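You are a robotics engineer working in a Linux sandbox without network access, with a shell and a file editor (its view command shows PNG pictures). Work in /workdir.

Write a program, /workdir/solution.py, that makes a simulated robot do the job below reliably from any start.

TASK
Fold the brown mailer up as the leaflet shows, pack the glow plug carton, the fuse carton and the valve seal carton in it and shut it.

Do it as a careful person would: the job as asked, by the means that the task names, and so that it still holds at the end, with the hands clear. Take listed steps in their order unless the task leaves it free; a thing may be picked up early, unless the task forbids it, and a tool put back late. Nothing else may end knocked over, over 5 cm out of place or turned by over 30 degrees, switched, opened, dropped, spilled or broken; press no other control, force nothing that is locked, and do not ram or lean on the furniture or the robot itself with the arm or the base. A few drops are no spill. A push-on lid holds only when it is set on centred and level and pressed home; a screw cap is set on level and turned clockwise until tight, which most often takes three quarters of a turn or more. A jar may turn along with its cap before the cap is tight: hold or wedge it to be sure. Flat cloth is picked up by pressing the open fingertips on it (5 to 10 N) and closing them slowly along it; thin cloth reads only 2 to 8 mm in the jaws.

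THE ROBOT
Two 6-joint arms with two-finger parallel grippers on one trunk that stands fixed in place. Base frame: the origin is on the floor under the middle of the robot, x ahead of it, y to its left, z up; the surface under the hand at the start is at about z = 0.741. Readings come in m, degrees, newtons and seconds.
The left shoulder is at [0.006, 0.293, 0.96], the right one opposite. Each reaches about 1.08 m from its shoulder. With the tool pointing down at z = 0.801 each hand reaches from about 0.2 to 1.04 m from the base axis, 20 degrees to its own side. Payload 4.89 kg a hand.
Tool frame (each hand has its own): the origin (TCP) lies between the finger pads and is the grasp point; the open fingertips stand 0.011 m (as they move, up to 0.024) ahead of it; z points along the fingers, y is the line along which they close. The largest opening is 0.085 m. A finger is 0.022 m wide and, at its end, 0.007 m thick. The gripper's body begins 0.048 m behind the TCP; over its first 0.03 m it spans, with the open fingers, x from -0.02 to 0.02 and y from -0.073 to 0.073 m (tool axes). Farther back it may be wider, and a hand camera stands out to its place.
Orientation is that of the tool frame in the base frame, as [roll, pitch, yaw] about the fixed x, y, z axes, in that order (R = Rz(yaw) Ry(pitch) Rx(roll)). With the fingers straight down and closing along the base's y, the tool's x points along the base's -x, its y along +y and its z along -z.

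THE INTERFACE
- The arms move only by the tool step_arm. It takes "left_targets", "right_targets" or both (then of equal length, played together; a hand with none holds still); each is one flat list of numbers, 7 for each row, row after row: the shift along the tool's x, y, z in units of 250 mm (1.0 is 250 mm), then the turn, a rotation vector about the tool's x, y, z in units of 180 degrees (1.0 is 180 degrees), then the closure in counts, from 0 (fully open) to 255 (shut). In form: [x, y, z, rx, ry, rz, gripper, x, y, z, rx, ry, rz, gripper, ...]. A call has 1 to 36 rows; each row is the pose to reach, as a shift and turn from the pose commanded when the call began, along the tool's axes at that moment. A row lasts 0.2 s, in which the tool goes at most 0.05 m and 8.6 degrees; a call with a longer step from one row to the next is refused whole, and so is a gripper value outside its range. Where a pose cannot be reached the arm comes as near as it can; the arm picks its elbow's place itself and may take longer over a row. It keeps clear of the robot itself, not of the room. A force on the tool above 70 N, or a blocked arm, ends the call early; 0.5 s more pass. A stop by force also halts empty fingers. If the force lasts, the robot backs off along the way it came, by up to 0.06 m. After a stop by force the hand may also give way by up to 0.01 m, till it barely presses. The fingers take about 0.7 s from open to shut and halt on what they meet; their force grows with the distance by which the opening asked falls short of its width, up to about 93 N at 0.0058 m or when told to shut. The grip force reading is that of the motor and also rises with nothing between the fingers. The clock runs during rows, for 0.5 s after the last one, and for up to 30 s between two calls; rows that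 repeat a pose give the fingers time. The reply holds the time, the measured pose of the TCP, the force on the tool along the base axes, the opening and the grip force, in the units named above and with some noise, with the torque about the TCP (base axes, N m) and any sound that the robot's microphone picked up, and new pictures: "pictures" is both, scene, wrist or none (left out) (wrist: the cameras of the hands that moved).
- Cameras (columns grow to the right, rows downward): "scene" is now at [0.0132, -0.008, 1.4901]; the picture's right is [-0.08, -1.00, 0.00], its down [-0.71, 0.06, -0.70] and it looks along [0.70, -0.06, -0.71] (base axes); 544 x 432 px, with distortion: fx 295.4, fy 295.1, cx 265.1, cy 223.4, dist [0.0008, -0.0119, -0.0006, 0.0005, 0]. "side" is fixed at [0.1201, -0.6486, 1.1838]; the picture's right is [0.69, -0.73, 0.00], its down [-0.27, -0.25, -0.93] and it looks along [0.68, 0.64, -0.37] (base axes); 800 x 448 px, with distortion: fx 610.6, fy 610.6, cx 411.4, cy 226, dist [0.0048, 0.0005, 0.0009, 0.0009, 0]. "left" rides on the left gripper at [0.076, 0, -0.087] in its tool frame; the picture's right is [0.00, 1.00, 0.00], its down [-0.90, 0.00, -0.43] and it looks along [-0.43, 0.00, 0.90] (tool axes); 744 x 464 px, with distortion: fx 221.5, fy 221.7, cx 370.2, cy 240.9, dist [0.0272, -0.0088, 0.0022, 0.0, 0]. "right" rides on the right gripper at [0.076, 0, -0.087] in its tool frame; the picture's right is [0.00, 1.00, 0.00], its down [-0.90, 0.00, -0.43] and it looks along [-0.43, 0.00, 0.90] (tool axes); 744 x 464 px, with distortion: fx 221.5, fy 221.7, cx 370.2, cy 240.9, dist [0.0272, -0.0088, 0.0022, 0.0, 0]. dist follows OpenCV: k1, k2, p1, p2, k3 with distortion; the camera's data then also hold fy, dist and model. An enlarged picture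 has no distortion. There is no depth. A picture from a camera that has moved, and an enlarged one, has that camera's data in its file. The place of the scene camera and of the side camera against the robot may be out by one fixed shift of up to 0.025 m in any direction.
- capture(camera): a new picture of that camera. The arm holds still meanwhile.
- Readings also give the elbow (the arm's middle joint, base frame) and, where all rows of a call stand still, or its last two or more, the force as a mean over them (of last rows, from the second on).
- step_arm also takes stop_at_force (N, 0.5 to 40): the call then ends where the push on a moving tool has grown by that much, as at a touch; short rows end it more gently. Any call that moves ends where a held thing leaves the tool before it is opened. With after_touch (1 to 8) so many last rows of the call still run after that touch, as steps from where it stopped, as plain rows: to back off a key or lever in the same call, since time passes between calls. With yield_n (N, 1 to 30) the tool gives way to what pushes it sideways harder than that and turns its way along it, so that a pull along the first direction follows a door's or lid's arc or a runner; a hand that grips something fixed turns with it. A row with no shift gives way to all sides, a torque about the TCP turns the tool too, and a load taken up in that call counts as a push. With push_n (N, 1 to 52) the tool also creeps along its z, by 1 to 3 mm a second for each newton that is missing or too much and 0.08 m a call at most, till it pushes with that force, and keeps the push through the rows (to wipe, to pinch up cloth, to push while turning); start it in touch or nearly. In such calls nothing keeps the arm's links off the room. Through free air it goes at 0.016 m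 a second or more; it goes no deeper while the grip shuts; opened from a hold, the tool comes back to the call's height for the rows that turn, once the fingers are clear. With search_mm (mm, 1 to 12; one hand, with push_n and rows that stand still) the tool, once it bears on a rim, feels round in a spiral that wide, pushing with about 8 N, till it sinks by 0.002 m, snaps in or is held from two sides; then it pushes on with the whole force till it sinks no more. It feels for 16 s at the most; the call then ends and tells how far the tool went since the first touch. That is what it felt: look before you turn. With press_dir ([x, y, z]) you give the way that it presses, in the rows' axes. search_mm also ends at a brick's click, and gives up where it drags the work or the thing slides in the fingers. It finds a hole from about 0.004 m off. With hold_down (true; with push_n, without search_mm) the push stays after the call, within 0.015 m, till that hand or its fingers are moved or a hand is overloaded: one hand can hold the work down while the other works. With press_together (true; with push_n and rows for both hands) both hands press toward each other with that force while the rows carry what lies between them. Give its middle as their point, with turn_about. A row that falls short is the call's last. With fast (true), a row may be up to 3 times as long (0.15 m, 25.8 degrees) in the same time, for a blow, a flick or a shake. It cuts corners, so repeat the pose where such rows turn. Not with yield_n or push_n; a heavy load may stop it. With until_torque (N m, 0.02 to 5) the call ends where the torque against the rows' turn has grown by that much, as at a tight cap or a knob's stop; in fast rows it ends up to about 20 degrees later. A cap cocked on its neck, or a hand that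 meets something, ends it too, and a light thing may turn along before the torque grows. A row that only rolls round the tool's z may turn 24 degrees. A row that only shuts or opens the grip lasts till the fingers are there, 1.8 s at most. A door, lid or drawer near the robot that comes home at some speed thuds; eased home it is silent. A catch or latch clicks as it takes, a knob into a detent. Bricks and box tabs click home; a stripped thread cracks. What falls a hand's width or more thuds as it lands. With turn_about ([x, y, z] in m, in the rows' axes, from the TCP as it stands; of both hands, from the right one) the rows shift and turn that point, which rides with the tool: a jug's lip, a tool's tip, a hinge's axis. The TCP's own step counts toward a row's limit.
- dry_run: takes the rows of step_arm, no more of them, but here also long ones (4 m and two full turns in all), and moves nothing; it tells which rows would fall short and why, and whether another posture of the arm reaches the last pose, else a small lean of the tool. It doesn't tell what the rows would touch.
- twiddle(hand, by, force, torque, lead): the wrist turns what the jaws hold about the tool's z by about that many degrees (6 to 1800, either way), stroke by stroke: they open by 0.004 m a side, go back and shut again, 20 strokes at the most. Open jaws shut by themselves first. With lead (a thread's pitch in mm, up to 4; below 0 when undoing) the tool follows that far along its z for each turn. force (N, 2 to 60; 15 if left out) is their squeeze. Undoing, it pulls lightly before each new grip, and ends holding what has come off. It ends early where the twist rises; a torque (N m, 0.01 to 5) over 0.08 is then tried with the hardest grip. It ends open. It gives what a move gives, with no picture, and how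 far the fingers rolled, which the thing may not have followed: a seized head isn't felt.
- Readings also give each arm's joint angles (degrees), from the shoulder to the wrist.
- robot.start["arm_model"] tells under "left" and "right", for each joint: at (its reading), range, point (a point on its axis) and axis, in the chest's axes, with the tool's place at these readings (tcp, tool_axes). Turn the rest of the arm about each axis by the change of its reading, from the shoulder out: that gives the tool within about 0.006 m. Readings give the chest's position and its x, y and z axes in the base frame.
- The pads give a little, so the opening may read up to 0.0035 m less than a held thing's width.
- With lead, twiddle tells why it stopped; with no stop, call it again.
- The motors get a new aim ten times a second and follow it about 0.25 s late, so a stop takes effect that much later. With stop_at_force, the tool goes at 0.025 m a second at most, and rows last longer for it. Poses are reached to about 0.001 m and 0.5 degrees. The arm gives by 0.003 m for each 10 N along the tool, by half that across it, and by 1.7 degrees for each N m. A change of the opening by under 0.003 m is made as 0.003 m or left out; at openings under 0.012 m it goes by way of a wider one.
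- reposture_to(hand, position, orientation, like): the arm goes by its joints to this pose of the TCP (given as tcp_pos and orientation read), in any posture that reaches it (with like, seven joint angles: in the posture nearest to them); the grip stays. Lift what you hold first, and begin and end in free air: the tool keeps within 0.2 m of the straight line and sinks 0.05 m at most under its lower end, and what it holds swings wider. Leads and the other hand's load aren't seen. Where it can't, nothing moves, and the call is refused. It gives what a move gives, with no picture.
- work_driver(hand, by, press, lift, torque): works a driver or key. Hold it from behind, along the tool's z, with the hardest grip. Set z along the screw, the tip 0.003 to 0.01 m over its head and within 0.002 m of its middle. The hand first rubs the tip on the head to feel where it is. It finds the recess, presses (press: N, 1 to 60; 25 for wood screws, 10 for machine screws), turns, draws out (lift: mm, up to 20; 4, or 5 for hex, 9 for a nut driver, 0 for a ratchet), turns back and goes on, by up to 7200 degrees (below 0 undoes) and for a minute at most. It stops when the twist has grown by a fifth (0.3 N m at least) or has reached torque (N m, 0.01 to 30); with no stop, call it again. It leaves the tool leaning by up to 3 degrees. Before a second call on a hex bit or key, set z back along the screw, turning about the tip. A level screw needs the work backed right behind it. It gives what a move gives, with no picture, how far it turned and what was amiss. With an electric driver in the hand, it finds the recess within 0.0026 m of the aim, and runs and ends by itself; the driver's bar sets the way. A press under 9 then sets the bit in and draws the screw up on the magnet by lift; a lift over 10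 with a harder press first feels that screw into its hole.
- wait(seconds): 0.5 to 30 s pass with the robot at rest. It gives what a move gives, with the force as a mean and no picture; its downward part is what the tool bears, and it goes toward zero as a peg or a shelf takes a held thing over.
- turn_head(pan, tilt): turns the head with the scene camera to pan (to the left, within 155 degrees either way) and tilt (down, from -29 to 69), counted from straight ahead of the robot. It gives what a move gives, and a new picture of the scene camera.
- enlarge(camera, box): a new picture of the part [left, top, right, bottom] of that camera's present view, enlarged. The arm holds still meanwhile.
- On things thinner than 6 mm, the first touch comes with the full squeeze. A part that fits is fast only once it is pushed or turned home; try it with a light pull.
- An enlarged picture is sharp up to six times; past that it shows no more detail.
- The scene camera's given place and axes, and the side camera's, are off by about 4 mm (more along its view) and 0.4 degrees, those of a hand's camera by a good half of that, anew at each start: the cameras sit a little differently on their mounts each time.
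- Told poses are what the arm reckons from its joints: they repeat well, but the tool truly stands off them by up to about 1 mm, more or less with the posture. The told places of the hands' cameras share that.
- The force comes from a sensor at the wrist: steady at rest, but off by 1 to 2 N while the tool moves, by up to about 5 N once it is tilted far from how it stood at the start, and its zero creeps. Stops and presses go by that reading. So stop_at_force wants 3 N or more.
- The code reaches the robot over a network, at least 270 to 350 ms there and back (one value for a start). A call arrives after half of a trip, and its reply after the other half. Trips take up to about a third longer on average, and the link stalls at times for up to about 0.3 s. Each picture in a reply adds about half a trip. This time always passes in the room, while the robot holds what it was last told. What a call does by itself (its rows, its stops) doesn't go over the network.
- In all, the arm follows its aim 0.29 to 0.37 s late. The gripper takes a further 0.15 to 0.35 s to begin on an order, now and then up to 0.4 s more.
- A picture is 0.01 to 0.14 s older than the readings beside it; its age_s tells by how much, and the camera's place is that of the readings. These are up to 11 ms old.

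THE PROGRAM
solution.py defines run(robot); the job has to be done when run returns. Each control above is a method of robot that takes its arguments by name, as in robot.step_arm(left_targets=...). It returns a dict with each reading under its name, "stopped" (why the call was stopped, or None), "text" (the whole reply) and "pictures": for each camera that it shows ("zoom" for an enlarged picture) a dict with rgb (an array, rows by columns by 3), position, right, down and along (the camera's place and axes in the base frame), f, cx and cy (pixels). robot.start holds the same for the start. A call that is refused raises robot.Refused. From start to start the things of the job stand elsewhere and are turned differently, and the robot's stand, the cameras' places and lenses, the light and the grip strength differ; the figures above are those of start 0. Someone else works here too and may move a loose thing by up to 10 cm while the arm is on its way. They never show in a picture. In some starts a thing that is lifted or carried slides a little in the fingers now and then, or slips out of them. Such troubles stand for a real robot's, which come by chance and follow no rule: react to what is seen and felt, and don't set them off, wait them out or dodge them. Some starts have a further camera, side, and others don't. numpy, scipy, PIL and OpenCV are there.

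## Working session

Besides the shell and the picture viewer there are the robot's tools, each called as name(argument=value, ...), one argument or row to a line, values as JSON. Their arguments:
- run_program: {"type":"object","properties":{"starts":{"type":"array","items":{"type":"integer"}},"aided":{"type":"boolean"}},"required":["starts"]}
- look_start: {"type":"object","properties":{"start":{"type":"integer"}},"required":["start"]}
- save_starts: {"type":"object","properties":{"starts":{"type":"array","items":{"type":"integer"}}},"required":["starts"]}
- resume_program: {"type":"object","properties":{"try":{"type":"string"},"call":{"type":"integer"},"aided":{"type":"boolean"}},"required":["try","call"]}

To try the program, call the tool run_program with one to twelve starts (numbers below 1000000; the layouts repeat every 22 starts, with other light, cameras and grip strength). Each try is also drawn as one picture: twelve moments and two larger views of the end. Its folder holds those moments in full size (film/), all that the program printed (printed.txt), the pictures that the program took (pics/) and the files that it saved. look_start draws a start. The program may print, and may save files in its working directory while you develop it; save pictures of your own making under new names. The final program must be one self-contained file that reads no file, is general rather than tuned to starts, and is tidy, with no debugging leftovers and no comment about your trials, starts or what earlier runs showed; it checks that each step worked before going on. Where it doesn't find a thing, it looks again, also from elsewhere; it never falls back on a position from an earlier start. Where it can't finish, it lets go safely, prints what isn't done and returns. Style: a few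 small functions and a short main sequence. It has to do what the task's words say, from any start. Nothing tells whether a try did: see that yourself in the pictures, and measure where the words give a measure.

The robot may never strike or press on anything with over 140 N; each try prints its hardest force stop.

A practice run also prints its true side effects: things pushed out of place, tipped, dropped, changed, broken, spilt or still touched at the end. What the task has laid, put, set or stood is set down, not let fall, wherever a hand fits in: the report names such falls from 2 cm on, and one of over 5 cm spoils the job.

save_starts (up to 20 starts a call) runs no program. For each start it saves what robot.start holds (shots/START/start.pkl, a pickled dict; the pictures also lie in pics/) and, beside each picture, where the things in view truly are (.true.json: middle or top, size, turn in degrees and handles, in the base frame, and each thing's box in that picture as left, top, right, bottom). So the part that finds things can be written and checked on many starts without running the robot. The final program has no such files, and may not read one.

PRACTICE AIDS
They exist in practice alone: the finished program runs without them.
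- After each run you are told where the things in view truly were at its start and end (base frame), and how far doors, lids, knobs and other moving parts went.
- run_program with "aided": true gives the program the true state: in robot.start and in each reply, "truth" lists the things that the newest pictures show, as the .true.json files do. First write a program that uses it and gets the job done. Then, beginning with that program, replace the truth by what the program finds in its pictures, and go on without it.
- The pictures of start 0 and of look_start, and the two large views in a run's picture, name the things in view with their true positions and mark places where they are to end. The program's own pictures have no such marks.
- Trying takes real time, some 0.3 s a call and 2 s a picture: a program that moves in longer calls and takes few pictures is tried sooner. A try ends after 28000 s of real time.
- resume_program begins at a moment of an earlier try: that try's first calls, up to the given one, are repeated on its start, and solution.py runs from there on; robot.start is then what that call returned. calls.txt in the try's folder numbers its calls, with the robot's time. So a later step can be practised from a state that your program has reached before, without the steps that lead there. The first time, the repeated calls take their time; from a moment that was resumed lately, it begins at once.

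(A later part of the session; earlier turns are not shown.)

```bash
cd /workdir && cat src/1core.py src/4main.py src/9dev.py
```

```text
"""Fold the brown mailer, pack the three cartons in it and shut it.

Lengths are in millimetres, angles in degrees and forces in newtons. A thing's own axes are
u (to the right), v (away from the robot, toward the mailer's lid) and z (up from the table).
"""
import contextlib
import copy
import re

import cv2
import numpy as np
from scipy.ndimage import maximum_filter1d
from scipy.spatial.distance import cdist
from scipy.spatial.transform import Rotation

HANDS = ("left", "right")
SIDE = {"left": -1, "right": 1}
OTHER = {"left": "right", "right": "left"}
UP = (0, 0, 1)
ARM_BASE = {"left": (60, 420), "right": (60, -420)}
WRIST_REACH = 880
TABLE_HEIGHT = 741


class Unfinished(Exception):
    """A part of the job could not be done."""


# ---------------------------------------------------------------- geometry

def vec(*values):
    return np.array(values, float)


def unit(vectors):
    return vectors / (np.linalg.norm(vectors, axis=-1, keepdims=True) + 1e-9)


def sin(angle):
    return np.sin(np.radians(angle))


def cos(angle):
    return np.cos(np.radians(angle))


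def wrap(angle, period=360):
    return (angle + period / 2) % period - period / 2


def turn(axis, angle):
    return cv2.Rodrigues(np.radians(angle) * vec(*axis))[0]


def aim(lean=0, toward=-90, camera=-90, side=1):
    """Attitude of a tool whose wrist leans toward one azimuth, its camera at another; side=-1 mirrors it."""
    if side < 0:
        toward, camera = 180 - toward, 180 - camera
    return turn((-sin(toward), cos(toward), 0), lean) @ turn(UP, camera) @ np.diag([1.0, -1, -1])


def tip_reach(opening):
    """How far the fingertips stand ahead of the TCP."""
    return np.sqrt(56.7 ** 2 - (opening / 2 - 6.4) ** 2) - 32.3


def tip_radius(attitude, direction=UP):
    """How far a fingertip's corner stands out from its middle in a direction."""
    return np.abs(vec(*direction) @ attitude) @ (11, 6.5, 0)


def wrist(pose, behind=242):
    return pose[0] - behind * pose[1][:, 2]


def spare_reach(hand, pose):
    return WRIST_REACH - np.linalg.norm(wrist(pose)[:2] - ARM_BASE[hand])


def subdivide(pose, way, step):
    """Poses along a way, each within one row of the one before."""
    path = []
    for goal in way:
        shift, spin = goal[0] - pose[0], Rotation.from_matrix(pose[1].T @ goal[1]).as_rotvec(degrees=True)
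        count = int(np.ceil(max(1, np.linalg.norm(shift) / step, np.linalg.norm(spin) / 8.01)))
        for k in np.arange(1, count + 1) / count:
            path.append((pose[0] + k * shift, pose[1] @ turn(spin, k), pose[2] + k * (goal[2] - pose[2])))
        pose = goal
    return path


# ---------------------------------------------------------------- arms

class Arms:
    """Moves the hands through poses (TCP, attitude, opening) given in the base frame."""

    def __init__(self, robot):
        self.robot, self.reading, self.clicks = robot, robot.start, 0
        self.goal = {hand: (*self.measured(hand), np.clip(self.opening(hand), 0, 85)) for hand in HANDS}
        self.unloaded, self.gripped = dict.fromkeys(HANDS, 0), {}
        self.cameras = {name: Camera(self, name) for name in ("scene", *HANDS)}

    def measured(self, hand):
        attitude = Rotation.from_euler("xyz", self.reading[hand + "_orientation"], degrees=True)
        return 1000 * vec(*self.reading[hand + "_tcp_pos"]), attitude.as_matrix()

    def opening(self, hand):
        return 1000 * self.reading[hand + "_gripper_width"]

    def squeeze(self, hand):
        return self.reading[hand + "_grasp_force"]

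    def holds(self, hand):
        """Whether a carton is still in the jaws, which close further once it has slipped out."""
        return hand in self.gripped and (self.opening(hand) > self.gripped[hand] - 0.7 or self.squeeze(hand) > 1.5)

    def tare(self, hand):
        self.unloaded[hand] = self.reading[hand + "_ft_force"][2]

    def load(self, hand):
        return self.reading[hand + "_ft_force"][2] - self.unloaded[hand]

    def sync(self, hand):
        self.goal[hand] = (*self.measured(hand), self.goal[hand][2])

    def send(self, batch, **options):
        for hand, path in batch.items():
            origin, axes, _ = self.goal[hand]
            rows = [(*(place - origin) @ axes / 250, *Rotation.from_matrix(axes.T @ attitude).as_rotvec() / np.pi,
                     max(0, round(255 - 3 * opening))) for place, attitude, opening in path]
            options[hand + "_targets"] = np.ravel(rows).tolist()
        self.reading = self.robot.step_arm(**options)
        self.clicks += self.reading["text"].count("click")
        row = re.search(r"row (\d+)", self.reading["stopped"] or "")
        done = int(row.group(1)) if row else len(path)
        self.goal.update({hand: path[done - 1] for hand, path in batch.items()})
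        return done

    def move(self, ways, step=45, **options):
        """Play the hands' ways together; tells whether a touch (stop_at_force) ended them."""
        paths = {hand: subdivide(self.goal[hand], way, step) for hand, way in ways.items()}
        while any(paths.values()):
            paths = {hand: subdivide(self.goal[hand], path, 48) for hand, path in paths.items() if path}
            count = min(36, max(map(len, paths.values())))
            done = self.send({hand: (path + path[-1:] * count)[:count] for hand, path in paths.items()}, **options)
            paths = {hand: path[done:] for hand, path in paths.items()}
            stopped = self.reading["stopped"]
            for hand in HANDS:
                if stopped:
                    paths[hand] = [self.goal[hand]] + paths.get(hand, [])
                if stopped or f"{hand} hand out of reach" in self.reading["text"]:
                    self.sync(hand)
            if stopped and "left the tool" not in stopped:
                if "stop_at_force" in options:
                    return True
                raise Unfinished("a hand met something in its way")
        return False

    def jaws(self, hand, opening):
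        self.move({hand: [(*self.goal[hand][:2], opening)]})

    def bear(self, force, *hands):
        """Sink or rise until the hands press down with this force."""
        for _ in range(4):
            excess = {hand: self.load(hand) - force for hand in hands}
            ways = {hand: [(self.goal[hand][0] + (0, 0, np.clip(0.3 * extra, -4, 6)), *self.goal[hand][1:])]
                    for hand, extra in excess.items() if abs(extra) > 1 + 0.15 * force}
            self.move(ways, step=2)


class Frame:
    """A thing's place on the table. Its poses are (fingertips, attitude, opening) in its own axes."""

    def __init__(self, arms, origin, yaw, scale=1):
        self.arms, self.origin, self.yaw, self.scale = arms, vec(*origin), yaw, scale

    def at(self, points):
        return self.origin + self.scale * np.asarray(points) @ turn(UP, -self.yaw)

    def local(self, points):
        return (points - self.origin) @ turn(UP, self.yaw) / self.scale

    def pose(self, tip, attitude, opening=0):
        attitude = turn(UP, self.yaw) @ attitude
        return self.at(tip) - attitude[:, 2] * tip_reach(opening), attitude, opening

    def tip(self, hand):
        place, attitude, opening = self.arms.goal[hand]
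        return self.local(place + attitude[:, 2] * tip_reach(opening)), turn(UP, -self.yaw) @ attitude, opening

    def move(self, ways, **options):
        return self.arms.move({hand: [self.pose(*pose) for pose in way] for hand, way in ways.items()}, **options)

    def go(self, hand, *way, **options):
        return self.move({hand: way}, **options)

    def sweep(self, hand, path, start, end, rows, **options):
        """Follow the poses that a function gives from one value to another."""
        self.go(hand, *map(path, np.linspace(start, end, rows + 1)[1:]), **options)

    def shift(self, hand, by, **options):
        return self.go(hand, offset(self.tip(hand), *by), **options)


def offset(pose, *by):
    return (pose[0] + vec(*by), *pose[1:])


# ---------------------------------------------------------------- the blank

def strip(u0, u1, v0, v1):
    return [(u0, v0), (u1, v0), (u1, v1), (u0, v1)]


def die_cut():
    """The panels as name: (parent, a point on the crease, the crease's axis, convex outline)."""
    panels = {
        "floor": (None, (0, 0), (0, 0), strip(-98.3, 98.3, -56.5, 56.5)),
        "front wall": ("floor", (0, -56.5), (-1, 0), strip(-95, 95, -125.2, -56.5)),
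        "back wall": ("floor", (0, 56.5), (1, 0), strip(-95, 95, 56.5, 125.2)),
        "lid": ("back wall", (0, 125.2), (1, 0), strip(-88, 88, 125.2, 235.2)),
        "tuck flap": ("lid", (0, 235.2), (1, 0), [(-83, 235.2), (83, 235.2), (83, 280), (77, 291), (63, 297),
                                                  (-63, 297), (-77, 291), (-83, 280)]),
    }
    ear = vec((94.9, 60), (149, 60), (149, 108.5), (124, 123), (94.9, 124.5))
    wing = [(87.2, 127), (112, 136), (135, 152), (149, 172), (149, 206), (87.2, 226)]
    for hand, side in SIDE.items():
        for name, parent, outline in (("front ear", "front wall", ear * (1, -1)), ("back ear", "back wall", ear),
                                      ("outer wall", "floor", strip(98.3, 167.3, -58.5, 58.5)),
                                      ("wall top", hand + " outer wall", strip(167.3, 174, -54, 54)),
                                      ("inner wall", hand + " wall top", strip(174, 242, -52, 52)),
                                      ("lid wing", "lid", wing)):
            panels[f"{hand} {name}"] = (parent, (side * outline[0][0], 0), (0, -side), vec(*outline) * (side, 1))
    return panels


PANELS = die_cut()
SIDE_PARTS = "front ear", "back ear", "outer wall", "wall top", "inner wall"
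CARD = 3
CORNERS = {name: np.insert(vec(*outline), 2, CARD / 2, axis=1) for name, (*_, outline) in PANELS.items()}
OUTLINE = np.vstack([np.linspace(start, end, int(np.linalg.norm(end - start) / 15) + 2)
                     for corners in CORNERS.values() for start, end in zip(corners, np.roll(corners, 1, axis=0))])


def placed(name, folds):
    """Rotation and shift that take a panel from the flat blank to where these folds put it."""
    parent, point, axis, _ = PANELS[name]
    if parent is None:
        return np.eye(3), np.zeros(3)
    rotation, shift = placed(parent, folds)
    point, fold = vec(*point, CARD / 2), turn((*axis, 0), folds.get(name, 0))
    return rotation @ fold, shift + rotation @ (point - fold @ point)


def on_panel(name, points, folds):
    rotation, shift = placed(name, folds)
    return np.asarray(points) @ rotation.T + shift


def behind(name, spot, folds, attitude, gap=0):
    """Pose of shut fingertips against a spot on a panel's outer face."""
    normal = placed(name, folds)[0][:, 2]
    return on_panel(name, (*spot, -gap - tip_radius(attitude, normal)), folds), attitude


# ---------------------------------------------------------------- the job

def survey(box):
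    """Find the blank and the table, and true the cameras on the blank's outline."""
    arms = box.arms
    look_round(arms, box.find_flat, "the mailer")
    hand = "left" if box.origin[1] > 0 else "right"
    box.origin[2] += feel(Frame(arms, box.origin, -90), hand, (0, 0, 0)) - CARD
    release(box, hand)
    views = look_round(arms, lambda views: box.follow(views) > 0.4, "the mailer")
    above = Frame(arms, (min(box.origin[0], 800), *box.origin[1:]), -90)
    above.move({hand: [((SIDE[hand] * 150, 0, 200), aim(15, 0, 0, SIDE[hand]), 85)] * 3 for hand in HANDS})
    views += [arms.cameras[hand].view() for hand in HANDS]
    park(box, *HANDS)
    mounts = [unknown for camera in arms.cameras.values() for unknown in camera.unknowns()]
    box.fit(box.sights(views + box.views()), [(vars(box), "scale", 0.02), *mounts], blurs=(8, 4, 2, 1.5))
    box.table = Table(arms, (610, 0, box.origin[2]), -90)
    look_round(arms, box.table.find, "the table's edge")
    elbow_room = np.clip(box.table.origin[0] - 550, 0, 50)
    box.table.work_at(np.clip(box.origin[1], -elbow_room, elbow_room))
    box.cartons = [Carton(box.table, name) for name in CARTONS]


def raise_walls(box):
    until(lambda: box.folds["back wall"] > 64, lambda: fold_back_wall(box), "the back wall is not raised")
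    until(lambda: box.folds["front wall"] > 62, lambda: fold_front_wall(box), "the front wall is not raised")


def persist(stage, box):
    """Do a stage; after a mishap let go, see how the mailer stands and go on from there."""
    for _ in range(2):
        try:
            return stage(box)
        except Unfinished as mishap:
            print(f"Trying again, since {mishap}.")
        let_go(box, *HANDS)
        look_round(box.arms, lambda views: box.follow(views, box.free_creases(), WIDE) > 0.3, "the mailer")
    stage(box)


def run(robot):
    box = Mailer(Arms(robot), (830, 0, TABLE_HEIGHT))
    job = {"folding the mailer": (survey, clear_way, raise_walls, prepare_sides, close_sides),
           "packing the cartons": (pack,),
           "shutting the mailer": (fold_lid_flaps, shut)}
    try:
        for part in list(job):
            for stage in job[part]:
                persist(stage, box)
            del job[part]
    except (Unfinished, robot.Refused) as trouble:
        print(f"Not done: {', '.join(job)} ({trouble}).")
        with contextlib.suppress(Unfinished, robot.Refused):
            let_go(box, *HANDS)


# ---------------------------------------------------------------- development only
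import pickle, sys, time, traceback
np.set_printoptions(precision=1, suppress=True, linewidth=220)
DEV=dict(call=0,replies=[],worst=np.zeros(3),notes=[])
def short(n): return ''.join(w[0] for w in n.split())
def log(*a):
    with open('log.txt','a') as f: print(*a,file=f)
def where():
    f=sys._getframe(1); out=[]
    while f and f.f_code.co_name not in('run','job'):
        if f.f_code.co_name not in('send','dev_send','move','go','shift','sweep','until','<lambda>','step','shots','jaws','look','dev_follow','dev_find','dev_measure','found','look_round','f'): out.append(f.f_code.co_name)
        f=f.f_back
    return '<'.join(out[:2])
class Counted:
    def __init__(s,robot): s.r=robot; s.start=robot.start; s.Refused=robot.Refused
    def __getattr__(s,n):
        def f(**k):
            r=getattr(s.r,n)(**k); DEV['call']+=1; r['call']=DEV['call']
            if n=='step_arm': DEV['replies']=[]
            elif r.get('pictures'): DEV['replies'].append(r)
            return r
        return f
plain_send=Arms.send
def dev_send(s,batch,**o):
    n=plain_send(s,batch,**o); r=s.reading; B=DEV.get('box'); t=f"{DEV['call']} {r['clock']:.0f}s {where()}"
    for h in HANDS:
        F=vec(*r[h+'_ft_force'])
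        if B is not None and (h in batch or np.abs(F).max()>7):
            p,R=s.measured(h); w=s.opening(h)
            t+=f" | {h[0]} {B.local(p+R[:,2]*tip_reach(w))} F{(F@turn(UP,B.yaw)).round().astype(int)}"+(f' w{w:.1f} g{s.squeeze(h):.1f}' if w>0.5 else '')
    odd=[l[:170] for l in r['text'].split('\n') if not l.startswith(('clock','left_','right_','chest','head','stops so')) and not any(k in l for k in('joints allow','as much as was asked'))]
    if r['stopped']: odd=[l for l in odd if r['stopped'][:30] not in l]+['STOP '+r['stopped'].replace('as much as was asked','ASKED')[:150]]
    log(t,*(['!!']+odd if odd else [])); return n
Arms.send=dev_send
def truth(): return {t['name']:t for r in DEV['replies'][-3:] for t in r.get('truth') or []}
def shots(kind,thing,free=()):
    pics=[{**{k:v for k,v in c.items() if k!='rgb'},'name':n,'png':cv2.imencode('.png',c['rgb'])[1]} for r in DEV['replies'][-3:] for n,c in r['pictures'].items()]
    with open('shots.pkl','ab') as f:
        pickle.dump(dict(kind=kind,call=DEV['call'],where=where(),free=free,truth=truth(),pics=pics,cams={n:(c.cast,c.error) for n,c in thing.arms.cameras.items()},
            prior={k:v for k,v in vars(thing).items() if k not in('arms','cartons','table')}),f)
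def true_pose(T):
    m=T['brown mailer']; a=np.radians(m['yaw']); c=vec(*m['centre']); ang=[]
    for n,t in T.items():
        if 'outer wall' in n or ('wall top' in n and abs(t['centre'][2]-c[2])<0.01):
            d=vec(*t['pivot'])-c; b=np.arctan2(d[1],d[0])+(np.pi if 'left' in n else 0)
            ang.append((b-a+np.pi)%(2*np.pi)-np.pi)
    return c*1000,np.degrees(a+np.clip(np.mean(ang or [0]),-0.008,0.008))
def true_folds(T):
    now={n[13:]:t['now'] for n,t in T.items() if 'now' in t}
    if 'brown mailer' not in T: return now
    F=Frame(None,*true_pose(T))
    def piv(*ends): 
        p=[F.local(vec(*t['pivot'])*1000)[1:] for n,t in T.items() if n.endswith(ends) and 'pivot' in t]; return np.mean(p,0) if p else None
    for n,ends,sg in(('back wall',('back ear','mailer lid'),1),('front wall',('front ear',),-1)):
        p=piv(*ends)
        if n not in now and p is not None: now[n]=np.degrees(np.arctan2(p[1],sg*p[0]-56.5))
    p=piv('wing','tuck flap')
    if 'lid' not in now and p is not None and 'back wall' in now:
        b=now['back wall']; now['lid']=wrap(np.degrees(np.arctan2(p[1]-68.7*sin(b),p[0]-56.5-68.7*cos(b)))-b)
    return now
plain_follow=Mailer.follow
def dev_follow(B,views,creases=(),*rest,**k):
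    DEV['box']=B; shots('box',B,creases); was=B.variant(B.origin); q=plain_follow(B,views,creases,*rest,**k); T=truth(); tf=true_folds(T); e=''
    if 'brown mailer' in T: c,y=true_pose(T); e=vec(*-B.local(c)[:2],wrap(B.yaw-y)); DEV['worst']=np.maximum(DEV['worst'],np.abs(e)*('stage' in DEV))
    log(f"{DEV['call']}    LOOK {where()} q{q:.2f} moved {was.local(B.origin)[:2]} {B.yaw-was.yaw:.1f} err {e}",*[f'{short(n)}={a:.0f}/{tf.get(n,np.nan):.0f}' for n,a in B.folds.items() if n in creases or abs(a-was.folds[n])>4 or abs(a-tf.get(n,a))>(12 if 'top' in n or 'inner' in n else 6.5)])
    if 'brown mailer' in T and len(B.locked)==2:
        F=Frame(None,*true_pose(T)); ins=[f"{n[0]}{F.local(vec(*t['centre'])*1000).round()+(0,0,1.5)} y{wrap(t['yaw']-F.yaw,180):.0f} t{t['tilt']}" for n,t in T.items() if 'carton' in n and abs(F.local(vec(*t['centre'])*1000)[0])<95]
        if ins: log('   inside',*ins)
    return q
Mailer.follow=dev_follow
plain_measure=Carton.measure
def dev_measure(C,views,*rest):
    if len(views)==1: shots('carton',C)
    q=plain_measure(C,views,*rest); t=truth().get(C.name+' carton'); e=''
    if t: e=vec(*C.local(vec(*t['centre'])*1000)[:2],wrap(C.yaw-t['yaw']+90*(C.name!='fuse'),180),*(C.shape-vec(*t['size'])[[0,1,2] if C.name=='fuse' else [1,0,2]]*1000))
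    log('   carton',C.name,DEV['box'].local(C.origin)[:2].round(),round(C.yaw-DEV['box'].yaw),C.shape,f'q{q:.2f} err',e); return q
Carton.measure=dev_measure
plain_area=Carton.area_in
def dev_area(C,*a):
    r=plain_area(C,*a)
    if r>5: log('   carton',C.name,'area in box',round(r))
    return r
Carton.area_in=dev_area
plain_feel=feel
def feel(*a):
    h=plain_feel(*a); log('   felt height',round(h,1)); return h
STAGES='clear_way raise_walls prepare_sides close_sides pack fold_lid_flaps shut'.split()
RESUME=None
def staged(name):
    plain=globals()[name]
    def f(box,*rest):
        A=box.arms; keep=A.robot,A.reading; A.robot=None; A.reading={k:v for k,v in A.reading.items() if k not in('pictures','truth')}
        for c in A.cameras.values(): c.last.rgb=c.last.rgb[...,:0].copy()
        with open(f'state_{name}{2 if DEV.get("stage")==name else ""}.pkl','wb') as out: pickle.dump((DEV['call'],box),out)
        A.robot,A.reading=keep; log(DEV['call'],'==== STAGE',name); DEV['stage']=name
        return plain(box,*rest)
    globals()[name]=f
for _n in STAGES: staged(_n)
import types; _m=sys.modules['sol']=types.ModuleType('sol')
for _n,_c in list(globals().items()):
    if isinstance(_c,type) and _c.__module__==Counted.__module__ and _c is not Counted: _c.__module__='sol'; setattr(_m,_n,_c)
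def resumed(robot):
    import base64
    DEV['call'],box=pickle.loads(base64.b64decode(RESUME[2])); box.arms.robot=robot; assert abs(robot.start.get('clock',0)-box.arms.reading['clock'])<8 or 'clock' not in robot.start; DEV.update(box=box)
    for n in STAGES[STAGES.index(RESUME[0]):STAGES.index(RESUME[1])+1]: persist(globals()[n],box)
job=run
def run(robot):
    try: (resumed if RESUME else job)(Counted(robot))
    except Exception: print(traceback.format_exc()[-700:])
    B=DEV['box']; print(DEV.get('stage'),DEV['call'],DEV['worst'],*[f'{short(n)}={a:.0f}' for n,a in B.folds.items() if abs(a-92)>8 and n!='floor'])
```

```bash
cd /workdir && cat src/2vision.py
```

```text
# ---------------------------------------------------------------- seeing

def grid(*axes):
    return np.stack(np.meshgrid(*axes, indexing="ij"), axis=-1).astype(float)


def span(reach, step):
    return step * np.arange(-(reach // step), reach // step + 1)


def sample(image, pixels):
    """An image's values at pixels; NaN outside it."""
    spots = np.float32(pixels).reshape(len(pixels), -1, 2)
    values = cv2.remap(image, spots, None, cv2.INTER_LINEAR, borderValue=(np.nan,) * 4)
    return values.reshape(pixels.shape[:-1] + image.shape[2:])


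class Camera:
    """A camera with its colour cast and the error of its mount (shift and turn in its own axes)."""

    def __init__(self, arms, name):
        self.arms, self.name, self.cast, self.error, self.last = arms, name, np.ones(3), np.zeros(6), None

    def view(self):
        self.last = View(self, self.arms.robot.capture(camera=self.name)["pictures"][self.name])
        return self.last

    def close_up(self, points):
        """An enlarged view of points, for a camera that has not moved since its last view."""
        pixels, size = self.last.project(points), self.last.rgb.shape[1::-1]
        corners = np.clip([pixels.min(axis=0) - 10, pixels.max(axis=0) + 10], 0, size)
        reply = self.arms.robot.enlarge(camera=self.name, box=corners.astype(int).ravel().tolist())
        return View(self, reply["pictures"]["zoom"])

    def unknowns(self):
        spreads = (12, 12, 12, 0.4, 0.4, 0.4) if self.name == "scene" else (2, 2, 2.5, 0.25, 0.25, 0.25)
        return [(self.error, k, spread) for k, spread in enumerate(spreads)]


class View:
    def __init__(self, camera, picture):
        self.camera, self.rgb = camera, np.float32(picture["rgb"])
        self.position = 1000 * vec(*picture["position"])
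        self.axes = np.column_stack([picture[axis] for axis in ("right", "down", "along")])
        self.focal, self.centre = vec(picture["f"], picture.get("fy", picture["f"])), vec(picture["cx"], picture["cy"])
        self.distortion = picture.get("dist", np.zeros(5))

    def eye(self):
        return self.position + self.axes @ self.camera.error[:3]

    def project(self, points):
        rays = (points - self.eye()) @ (self.axes @ turn(self.camera.error[3:], 1))
        flat = rays[..., :2] / np.maximum(rays[..., 2:], 1)
        k1, k2, p1, p2, k3 = self.distortion
        r2 = np.minimum(flat[..., :1] ** 2 + flat[..., 1:] ** 2, 4.5)
        stretch = 1 + r2 * (k1 + r2 * (k2 + r2 * k3)) + 2 * (flat @ (p2, p1))[..., None]
        return (flat * stretch + r2 * (p2, p1)) * self.focal + self.centre

    def at(self, image, points):
        return sample(image, self.project(points))

    def colours(self):
        return cv2.GaussianBlur(self.rgb, (0, 0), 0.7) / np.float32(self.camera.cast)

    def balance(self, points):
        """Take the camera's colour cast from points that lie mostly on the grey table."""
        colours = self.at(self.rgb, points).reshape(-1, 3)
        tints = colours[colours.mean(axis=1) > 45]
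        tints /= tints.mean(axis=1, keepdims=True)
        warmth = tints[:, 0] - tints[:, 2]
        self.camera.cast = np.median(tints[warmth < np.percentile(warmth, 60)], axis=0)


def edges_of(faces):
    """Start and end of every edge of some convex faces, and the normal of its face."""
    counts = list(map(len, faces))
    starts, ends = np.vstack(faces), np.vstack([part for face in faces for part in (face[1:], face[:1])])
    first = np.cumsum([0] + counts[:-1])
    normals = unit(np.cross(ends[first] - starts[first], ends[first + 1] - starts[first + 1]))
    return starts, ends, np.repeat(normals, counts, axis=0), first


def cover(edges, eye, rays):
    """How far behind a face's plane the ends of rays lie, at the most, of the faces in their line of sight."""
    starts, ends, normals, first = edges
    sides = rays @ np.cross(starts - eye, ends - eye).T
    meets = np.minimum.reduceat(sides, first, axis=1) * np.maximum.reduceat(sides, first, axis=1) > 0
    planes = np.sum((starts - eye) * normals, axis=1)[first]
    return np.where(meets, (rays @ normals[first].T - planes) * np.sign(planes), -np.inf).max(axis=1)


class Sight:
    """The short pieces of a thing's edges that one view shows, and what the picture holds across them."""

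    def __init__(self, thing, view):
        self.thing, self.view, self.colours, self.mask = thing, view, view.colours(), thing.mask(view)

    def pick(self, edges):
        starts, ends, normals, first = edges
        eye, lengths = self.view.eye(), np.linalg.norm(ends - starts, axis=1)
        counts = np.round(lengths / self.thing.piece).astype(int)
        edge = np.repeat(np.arange(len(starts)), counts)
        share = ((np.arange(len(edge)) - (np.cumsum(counts) - counts)[edge] + 0.5) / counts[edge])[:, None]
        along = unit(ends - starts)[edge]
        outward = np.cross(along, normals[edge])
        rays = starts[edge] + share * (ends - starts)[edge] - eye
        beyond, within = (cover(edges, eye, rays + way * outward) for way in (5, -4))
        shown = (beyond < -1.5) & (within < 1) & np.isfinite(self.view.at(self.mask, eye + rays))
        self.edge, self.share, self.free = edge[shown], share[shown], np.isinf(beyond[shown])
        facing = -np.sum(unit(rays) * normals[edge], axis=1, keepdims=True)[shown]
        self.lift = self.thing.thickness / 2 * np.clip(3 * facing, -1, 1)
        points = self.points(edges)
        self.pixels = self.view.project(points)
        self.along = self.view.project(points + along[shown]) - self.pixels
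        normal = unit(self.along[:, ::-1] * (1, -1))
        sideways = unit(np.cross(along, rays))[shown]
        sideways *= np.where(np.sum(sideways * outward[shown], axis=1, keepdims=True) < 0, -1, 1)
        self.across = normal * np.sum(normal * (self.view.project(points + sideways) - self.pixels), axis=1)[:, None]
        self.grain = 1 / np.linalg.norm(self.across, axis=1)
        return shown.any()

    def points(self, edges):
        starts, ends, normals = (part[self.edge] for part in edges[:3])
        return starts + self.share * (ends - starts) + self.lift * normals

    def shifts(self, edges):
        """How far outward the pieces seem to move, in millimetres, if the edges lie like this."""
        return np.sum((self.view.project(self.points(edges)) - self.pixels) * self.across, axis=1) * self.grain ** 2

    def strength(self, offsets):
        """How much the picture looks like each piece's edge at offsets outward from it, from 0 to 1."""
        def profile(image, pixels):
            steps = (offsets + pixels * np.maximum(self.grain, 0.6)[:, None])[..., None, None]
            spread = np.linspace(-0.4, 0.4, 5)[:, None] * self.thing.piece * self.along[:, None, None]
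            return sample(image, self.pixels[:, None, None] + steps * self.across[:, None, None] + spread).mean(axis=2)
        inner, outer = profile(self.colours, -1), profile(self.colours, 1)
        change = np.linalg.norm((inner - outer) @ vec((0.33, 1.5, 0), (0.33, 0, 1), (0.33, -1.5, -1)), axis=-1)
        light = (profile(self.colours, -3) + profile(self.colours, 3)).mean(axis=-1) + 30
        contrast = change ** 2 / (change ** 2 + (0.08 * light) ** 2)
        ending = np.clip(profile(self.mask, -3) - profile(self.mask, 3), -0.3, 0.7)
        return np.nan_to_num(contrast * (0.3 + ending * self.free[:, None])), np.nan_to_num(change)


class Thing(Frame):
    """Something on the table that is found by laying the edges of its faces over pictures."""

    def sights(self, views):
        return [Sight(self, view) for view in views]

    def visible(self, sights):
        edges = edges_of(self.faces())
        return [sight for sight in sights if sight.pick(edges)]

    def agreement(self, sights):
        """For each visible piece of edge, how well the pictures bear it out."""
        offsets = span(4, 1)
        return np.concatenate([[0]] + [(sight.strength(offsets)[0] * np.exp(-offsets ** 2 / 18)).max(axis=1)
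                                       for sight in self.visible(sights)])

    def score(self, sights):
        return np.sum(self.agreement(sights) - 0.15)

    def variant(self, origin, turned=0):
        other = copy.copy(self)
        other.origin, other.yaw, other.shape = vec(*origin), self.yaw + turned, self.shape.copy()
        return other

    def become(self, variant):
        self.origin, self.yaw, self.shape = variant.origin, variant.yaw, variant.shape

    def search(self, sights, reach, swing, step):
        """The variant, on a coarse grid of places round this one, whose outline fits best."""
        shifts, options = grid(span(reach, step), span(reach, step), [0]).reshape(-1, 1, 3), {}
        radius = np.linalg.norm(np.vstack(self.faces()).std(axis=0))
        for turned in span(swing, np.degrees(1.2 * step / radius)):
            other = self.variant(self.origin, turned)
            votes = -np.linalg.norm(shifts[:, 0], axis=1) / reach
            for sight in other.visible(sights):
                some = np.flatnonzero(sight.free)[::2]
                if len(some):
                    pixels = sight.view.project(sight.points(edges_of(other.faces()))[some] + shifts)
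                    inner, outer = (sample(sight.mask, pixels + way * step * sight.across[some]) for way in (-1, 1))
                    votes += np.nansum(inner - outer, axis=1)
            other.origin += shifts[votes.argmax(), 0]
            options[other] = votes.max()
        return max(options, key=options.get)

    def fit(self, sights, unknowns=(), blurs=(6, 2.5, 1.5)):
        """Adjust the place, and unknowns given as (holder, key, spread), till the edges lie on the pictures' edges."""
        unknowns = [(self.origin, 0, 15), (self.origin, 1, 15), (vars(self), "yaw", 8), *unknowns]
        total = np.zeros(len(unknowns))
        for widest in blurs:
            seen, offsets = self.visible(sights), span(2.5 * widest + 1, 0.5)
            if not seen:
                return
            strength, change = map(np.vstack, zip(*[sight.strength(offsets) for sight in seen]))
            peaks = strength * (change >= maximum_filter1d(change, 5, mode="constant", cval=np.inf)) + 1e-9
            noise = 1 + (0.4 * np.concatenate([sight.grain for sight in seen])) ** 2
            slopes = []
            for holder, key, spread in unknowns:
                holder[key] += spread / 100
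                edges = edges_of(self.faces())
                slopes.append(100 * np.concatenate([sight.shifts(edges) for sight in seen]))
                holder[key] -= spread / 100
            slopes, step = np.array(slopes), np.zeros(len(unknowns))
            for blur in np.geomspace(widest, 0.5, 15):
                near = peaks * np.exp(-(offsets - (step @ slopes)[:, None]) ** 2 / (2 * (noise + blur ** 2))[:, None])
                targets = near ** 2 @ offsets / (np.sum(near ** 2, axis=1) + 1e-30)
                weighted = slopes * 0.3 * near.max(axis=1) / (noise + blur ** 2)
                step = np.linalg.solve(weighted @ slopes.T + np.eye(len(step)), weighted @ targets - total)
            total += step
            for (holder, key, spread), amount in zip(unknowns, step):
                holder[key] += spread * amount

    def keep_best(self, sights, rivals):
        """Fit this thing and some variants of it, and take over one that fits clearly better."""
        for thing in (self, *rivals):
            thing.fit(sights, thing.unknowns())
        self.become(max((self, *rivals), key=lambda thing: thing.score(sights) + 2 * (thing is self)))


class Table(Thing):
    """The table top; its origin is the work place on its near edge, and its shape holds its two ends and depth."""
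    piece, thickness, shape = 30, 0, vec(-600, 600, 730)

    def faces(self):
        left, right, depth = self.shape
        return [self.at(np.insert(strip(left, right, 0, depth), 2, 0, axis=1))]

    def mask(self, view):
        red, green, blue = cv2.split(view.colours())
        return np.clip(1.3 - 8 * np.abs(red - blue) / (green + 30), 0, 1) * np.clip(green / 25 - 1.4, 0, 1)

    def edge_contrast(self, views):
        """How much lighter it is just inside the near edge than just outside."""
        points = self.at(grid(span(520, 8), (-2, 2), [0])[:, :, 0])
        light = np.log(8 + np.vstack([view.at(view.rgb, points).mean(axis=2) for view in views]))
        return np.nanmean(np.clip(light[:, 1] - light[:, 0], -0.6, 0.6))

    def find(self, views):
        sights = self.sights(views)
        rough = self.search(sights, 240, 15, 20)
        rough.fit(sights, [(rough.shape, k, 25) for k in range(3)], blurs=(20, 10, 5))
        options = [rough.variant(rough.at((0, v, 0)), turned) for v in span(16, 1) for turned in span(1.5, 0.15)]
        self.become(max(options, key=lambda table: table.edge_contrast(views)))
        return self.edge_contrast(views) > 0.15

    def work_at(self, y):
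        along = (y - self.origin[1]) / sin(self.yaw)
        self.origin, self.shape = self.at((along, 0, 0)), self.shape - (along, along, 0)

    def spots(self, margin, depth, step):
        across = np.arange(self.shape[0] + margin, self.shape[1] - margin, step)
        return self.at(grid(across, np.arange(margin, depth, step), [0])[:, :, 0])


# name: (hue and its tolerance), (saturation and chroma that tell it from the mailer), usual shape, side in the mailer
CARTONS = {"glow plug": ((48, 21), (0.5, 95), (30, 106, 18), 0),
           "fuse": ((2, 21), (0.25, 40), (70, 45, 16), 1),
           "valve seal": ((130, 45), (0.25, 20), (50, 62, 17), -1)}


class Carton(Thing):
    """A carton; it is gripped across the first of its three sizes."""
    piece, thickness, packed = 8, 0, False

    def __init__(self, table, name):
        super().__init__(table.arms, table.origin, table.yaw)
        self.name, ((self.hue, self.tolerance), self.vivid, self.usual, self.side) = name, CARTONS[name]

    def faces(self):
        foot, top = (self.at(np.insert(strip(-0.5, 0.5, -0.5, 0.5), 2, z, axis=1) * self.shape) for z in (0, 1))
        return [top] + [vec(foot[k - 1], foot[k], top[k], top[k - 1]) for k in range(4)]

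    def footprint(self):
        return self.at(grid(span(0.5, 0.5), span(0.5, 0.25), [0]).reshape(-1, 3) * self.shape)

    def unknowns(self):
        return [(self.shape, k, 0.06 * size) for k, size in enumerate(self.usual)]

    def tint(self, view, palest=0.25, chroma=0):
        hue, saturation, value = cv2.split(cv2.cvtColor(view.colours(), cv2.COLOR_RGB2HSV))
        tests = (self.tolerance - np.abs(wrap(hue - self.hue))) / 7, 6 * (saturation - palest), value / 25 - 0.6
        return np.clip(tests, 0, 1).prod(axis=0) * (saturation * value > chroma)

    def mask(self, view):
        return np.clip(self.tint(view, 0.08) + np.maximum(view.colours().max(axis=2) / 35 - 4.5, 0), 0, 1)

    def measure(self, views, centre, reach):
        sights, self.shape = self.sights(views), vec(*self.usual)
        rival = self.variant(centre).search(sights, reach, 90, 4)
        self.keep_best(sights, [rival, rival.variant(rival.origin, 90).search(sights, 12, 0, 3)])
        return self.agreement(sights).mean()

    def area_in(self, box, views):
        inside = box.at(grid(span(70, 2), span(50, 2), [20]))
        return np.nansum([view.at(self.tint(view, *self.vivid), inside) for view in views])

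    def find(self, views, box):
        """Find the carton by its colour, in the mailer or else on the table."""
        self.packed = len(box.locked) == 2 and self.area_in(box, views) > 90
        if self.packed:
            return True
        spots = box.table.spots(15, 460, 5)
        tops = spots + (0, 0, 12)
        tints = [view.at(self.tint(view), tops) * box.leaves_free(view, tops) for view in views]
        evidence = cv2.GaussianBlur(np.nansum(tints, axis=0), (0, 0), 4)
        return evidence.max() > 0.35 and self.measure(views, spots.reshape(-1, 3)[evidence.argmax()], 36) > 0.25

    def look(self, hand):
        return self.measure([self.arms.cameras[hand].view()], self.origin, 20) > 0.45


NEAR, WIDE = (110, 20, 8), (300, 60, 10)


class Mailer(Thing):
    """The mailer; its shape holds the angle of each panel's crease, and the loose creases are followed by eye."""
    piece, thickness = 16, CARD

    def __init__(self, arms, origin):
        super().__init__(arms, origin, -90)
        self.shape, self.loose, self.locked = dict.fromkeys(PANELS, 0.0), set(), set()
        self.table, self.cartons = None, []

    @property
    def folds(self):
        return self.shape

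    def swing(self):
        """The turn that would set it square to the table's edge."""
        return wrap(self.table.yaw - self.yaw)

    def faces(self):
        return [self.at(on_panel(name, CORNERS[name], self.folds)) for name in PANELS]

    def unknowns(self):
        return [(self.folds, name, 5) for name in PANELS if name in self.loose]

    def mask(self, view):
        red, _, blue = cv2.split(view.colours())
        return np.clip(7 * (red - blue) / (red + 30) - 0.3, 0, 1)

    def leaves_free(self, view, points):
        rays = points.reshape(-1, 3) - view.eye()
        return np.isinf(cover(edges_of(self.faces()), view.eye(), rays)).reshape(points.shape[:-1])

    def free_creases(self):
        parts = [f"{hand} {part}" for hand in HANDS if hand not in self.locked for part in SIDE_PARTS[:3]]
        walls = [] if self.locked else ["back wall", "front wall"]
        return [*walls, *parts, "lid", "tuck flap", "left lid wing", "right lid wing"]

    def expect(self, folds, loose=True):
        self.folds.update(folds)
        self.loose = self.loose | set(folds) if loose else self.loose - set(folds)

    def scan(self, sights, name):
        """Try a crease at all its angles."""
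        expected, scores = self.folds[name], {}
        for angle in range(-8, 116, 4):
            self.folds[name] = angle
            scores[angle] = self.score(sights) - min(abs(angle - expected) / 15, 1.5)
        self.folds[name] = max(scores, key=scores.get)

    def follow(self, views, creases=(), region=NEAR):
        """Bring the model up to date with some views; tells how well they bear it out."""
        sights = self.sights(views)
        self.keep_best(sights, [self.search(sights, *region)])
        for name in creases:
            self.scan(sights, name)
        self.fit(sights, self.unknowns(), blurs=(3, 1.5))
        return self.agreement(sights).mean()

    def views(self, *more_faces):
        scene, *hands = self.arms.cameras.values()
        return [scene.close_up(np.vstack([*self.faces(), *more_faces]))] + [camera.view() for camera in hands]

    def look(self, worked=()):
        """See where the mailer is, and how the creases just worked on stand; these come with their usual angles."""
        before = self.faces()
        for region in NEAR, WIDE, NEAR:
            self.expect(worked)
            known = self.origin.copy()
            if self.follow(self.views(*before), worked, region) > 0.25 and np.linalg.norm(self.origin - known) < 25:
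                return
        raise Unfinished("the mailer is not to be seen where it was")

    def find_flat(self, views):
        """The first search, which also finds the cameras' colour casts and the table's rough height."""
        for view in views:
            view.balance(self.origin + grid(span(180, 8), span(450, 8), [0]))
        sights = self.sights(views)
        blank = self.search(sights[1:], 360, 180, 12)
        blank.fit(sights, [(blank.origin, 2, 10), *views[0].camera.unknowns()], blurs=(10, 6, 2.5))
        found = blank.agreement(sights).mean() > 0.45
        if found:
            self.become(blank)
        return found


def look_round(arms, found, what):
    """Look over the table from one standpoint after another till something is found; gives the last views."""
    for ahead, apart, lean in ((560, 200, 22), (690, 370, 15), (640, 130, 15)):
        above = Frame(arms, (ahead, 0, TABLE_HEIGHT + 330), -90)
        above.move({hand: [((SIDE[hand] * apart, 0, 0), aim(lean), 85)] * 3 for hand in HANDS})
        views = [camera.view() for camera in arms.cameras.values()]
        if found(views):
            return views
    raise Unfinished(f"{what} is not to be seen")


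def look_for_cartons(box):
    missing = [carton for carton in box.cartons if not carton.packed]

    def found(views):
        if box.follow(views) > 0.25:
            missing[:] = [carton for carton in missing if not carton.find(views, box)]
        return not missing
    look_round(box.arms, found, "a carton")
```

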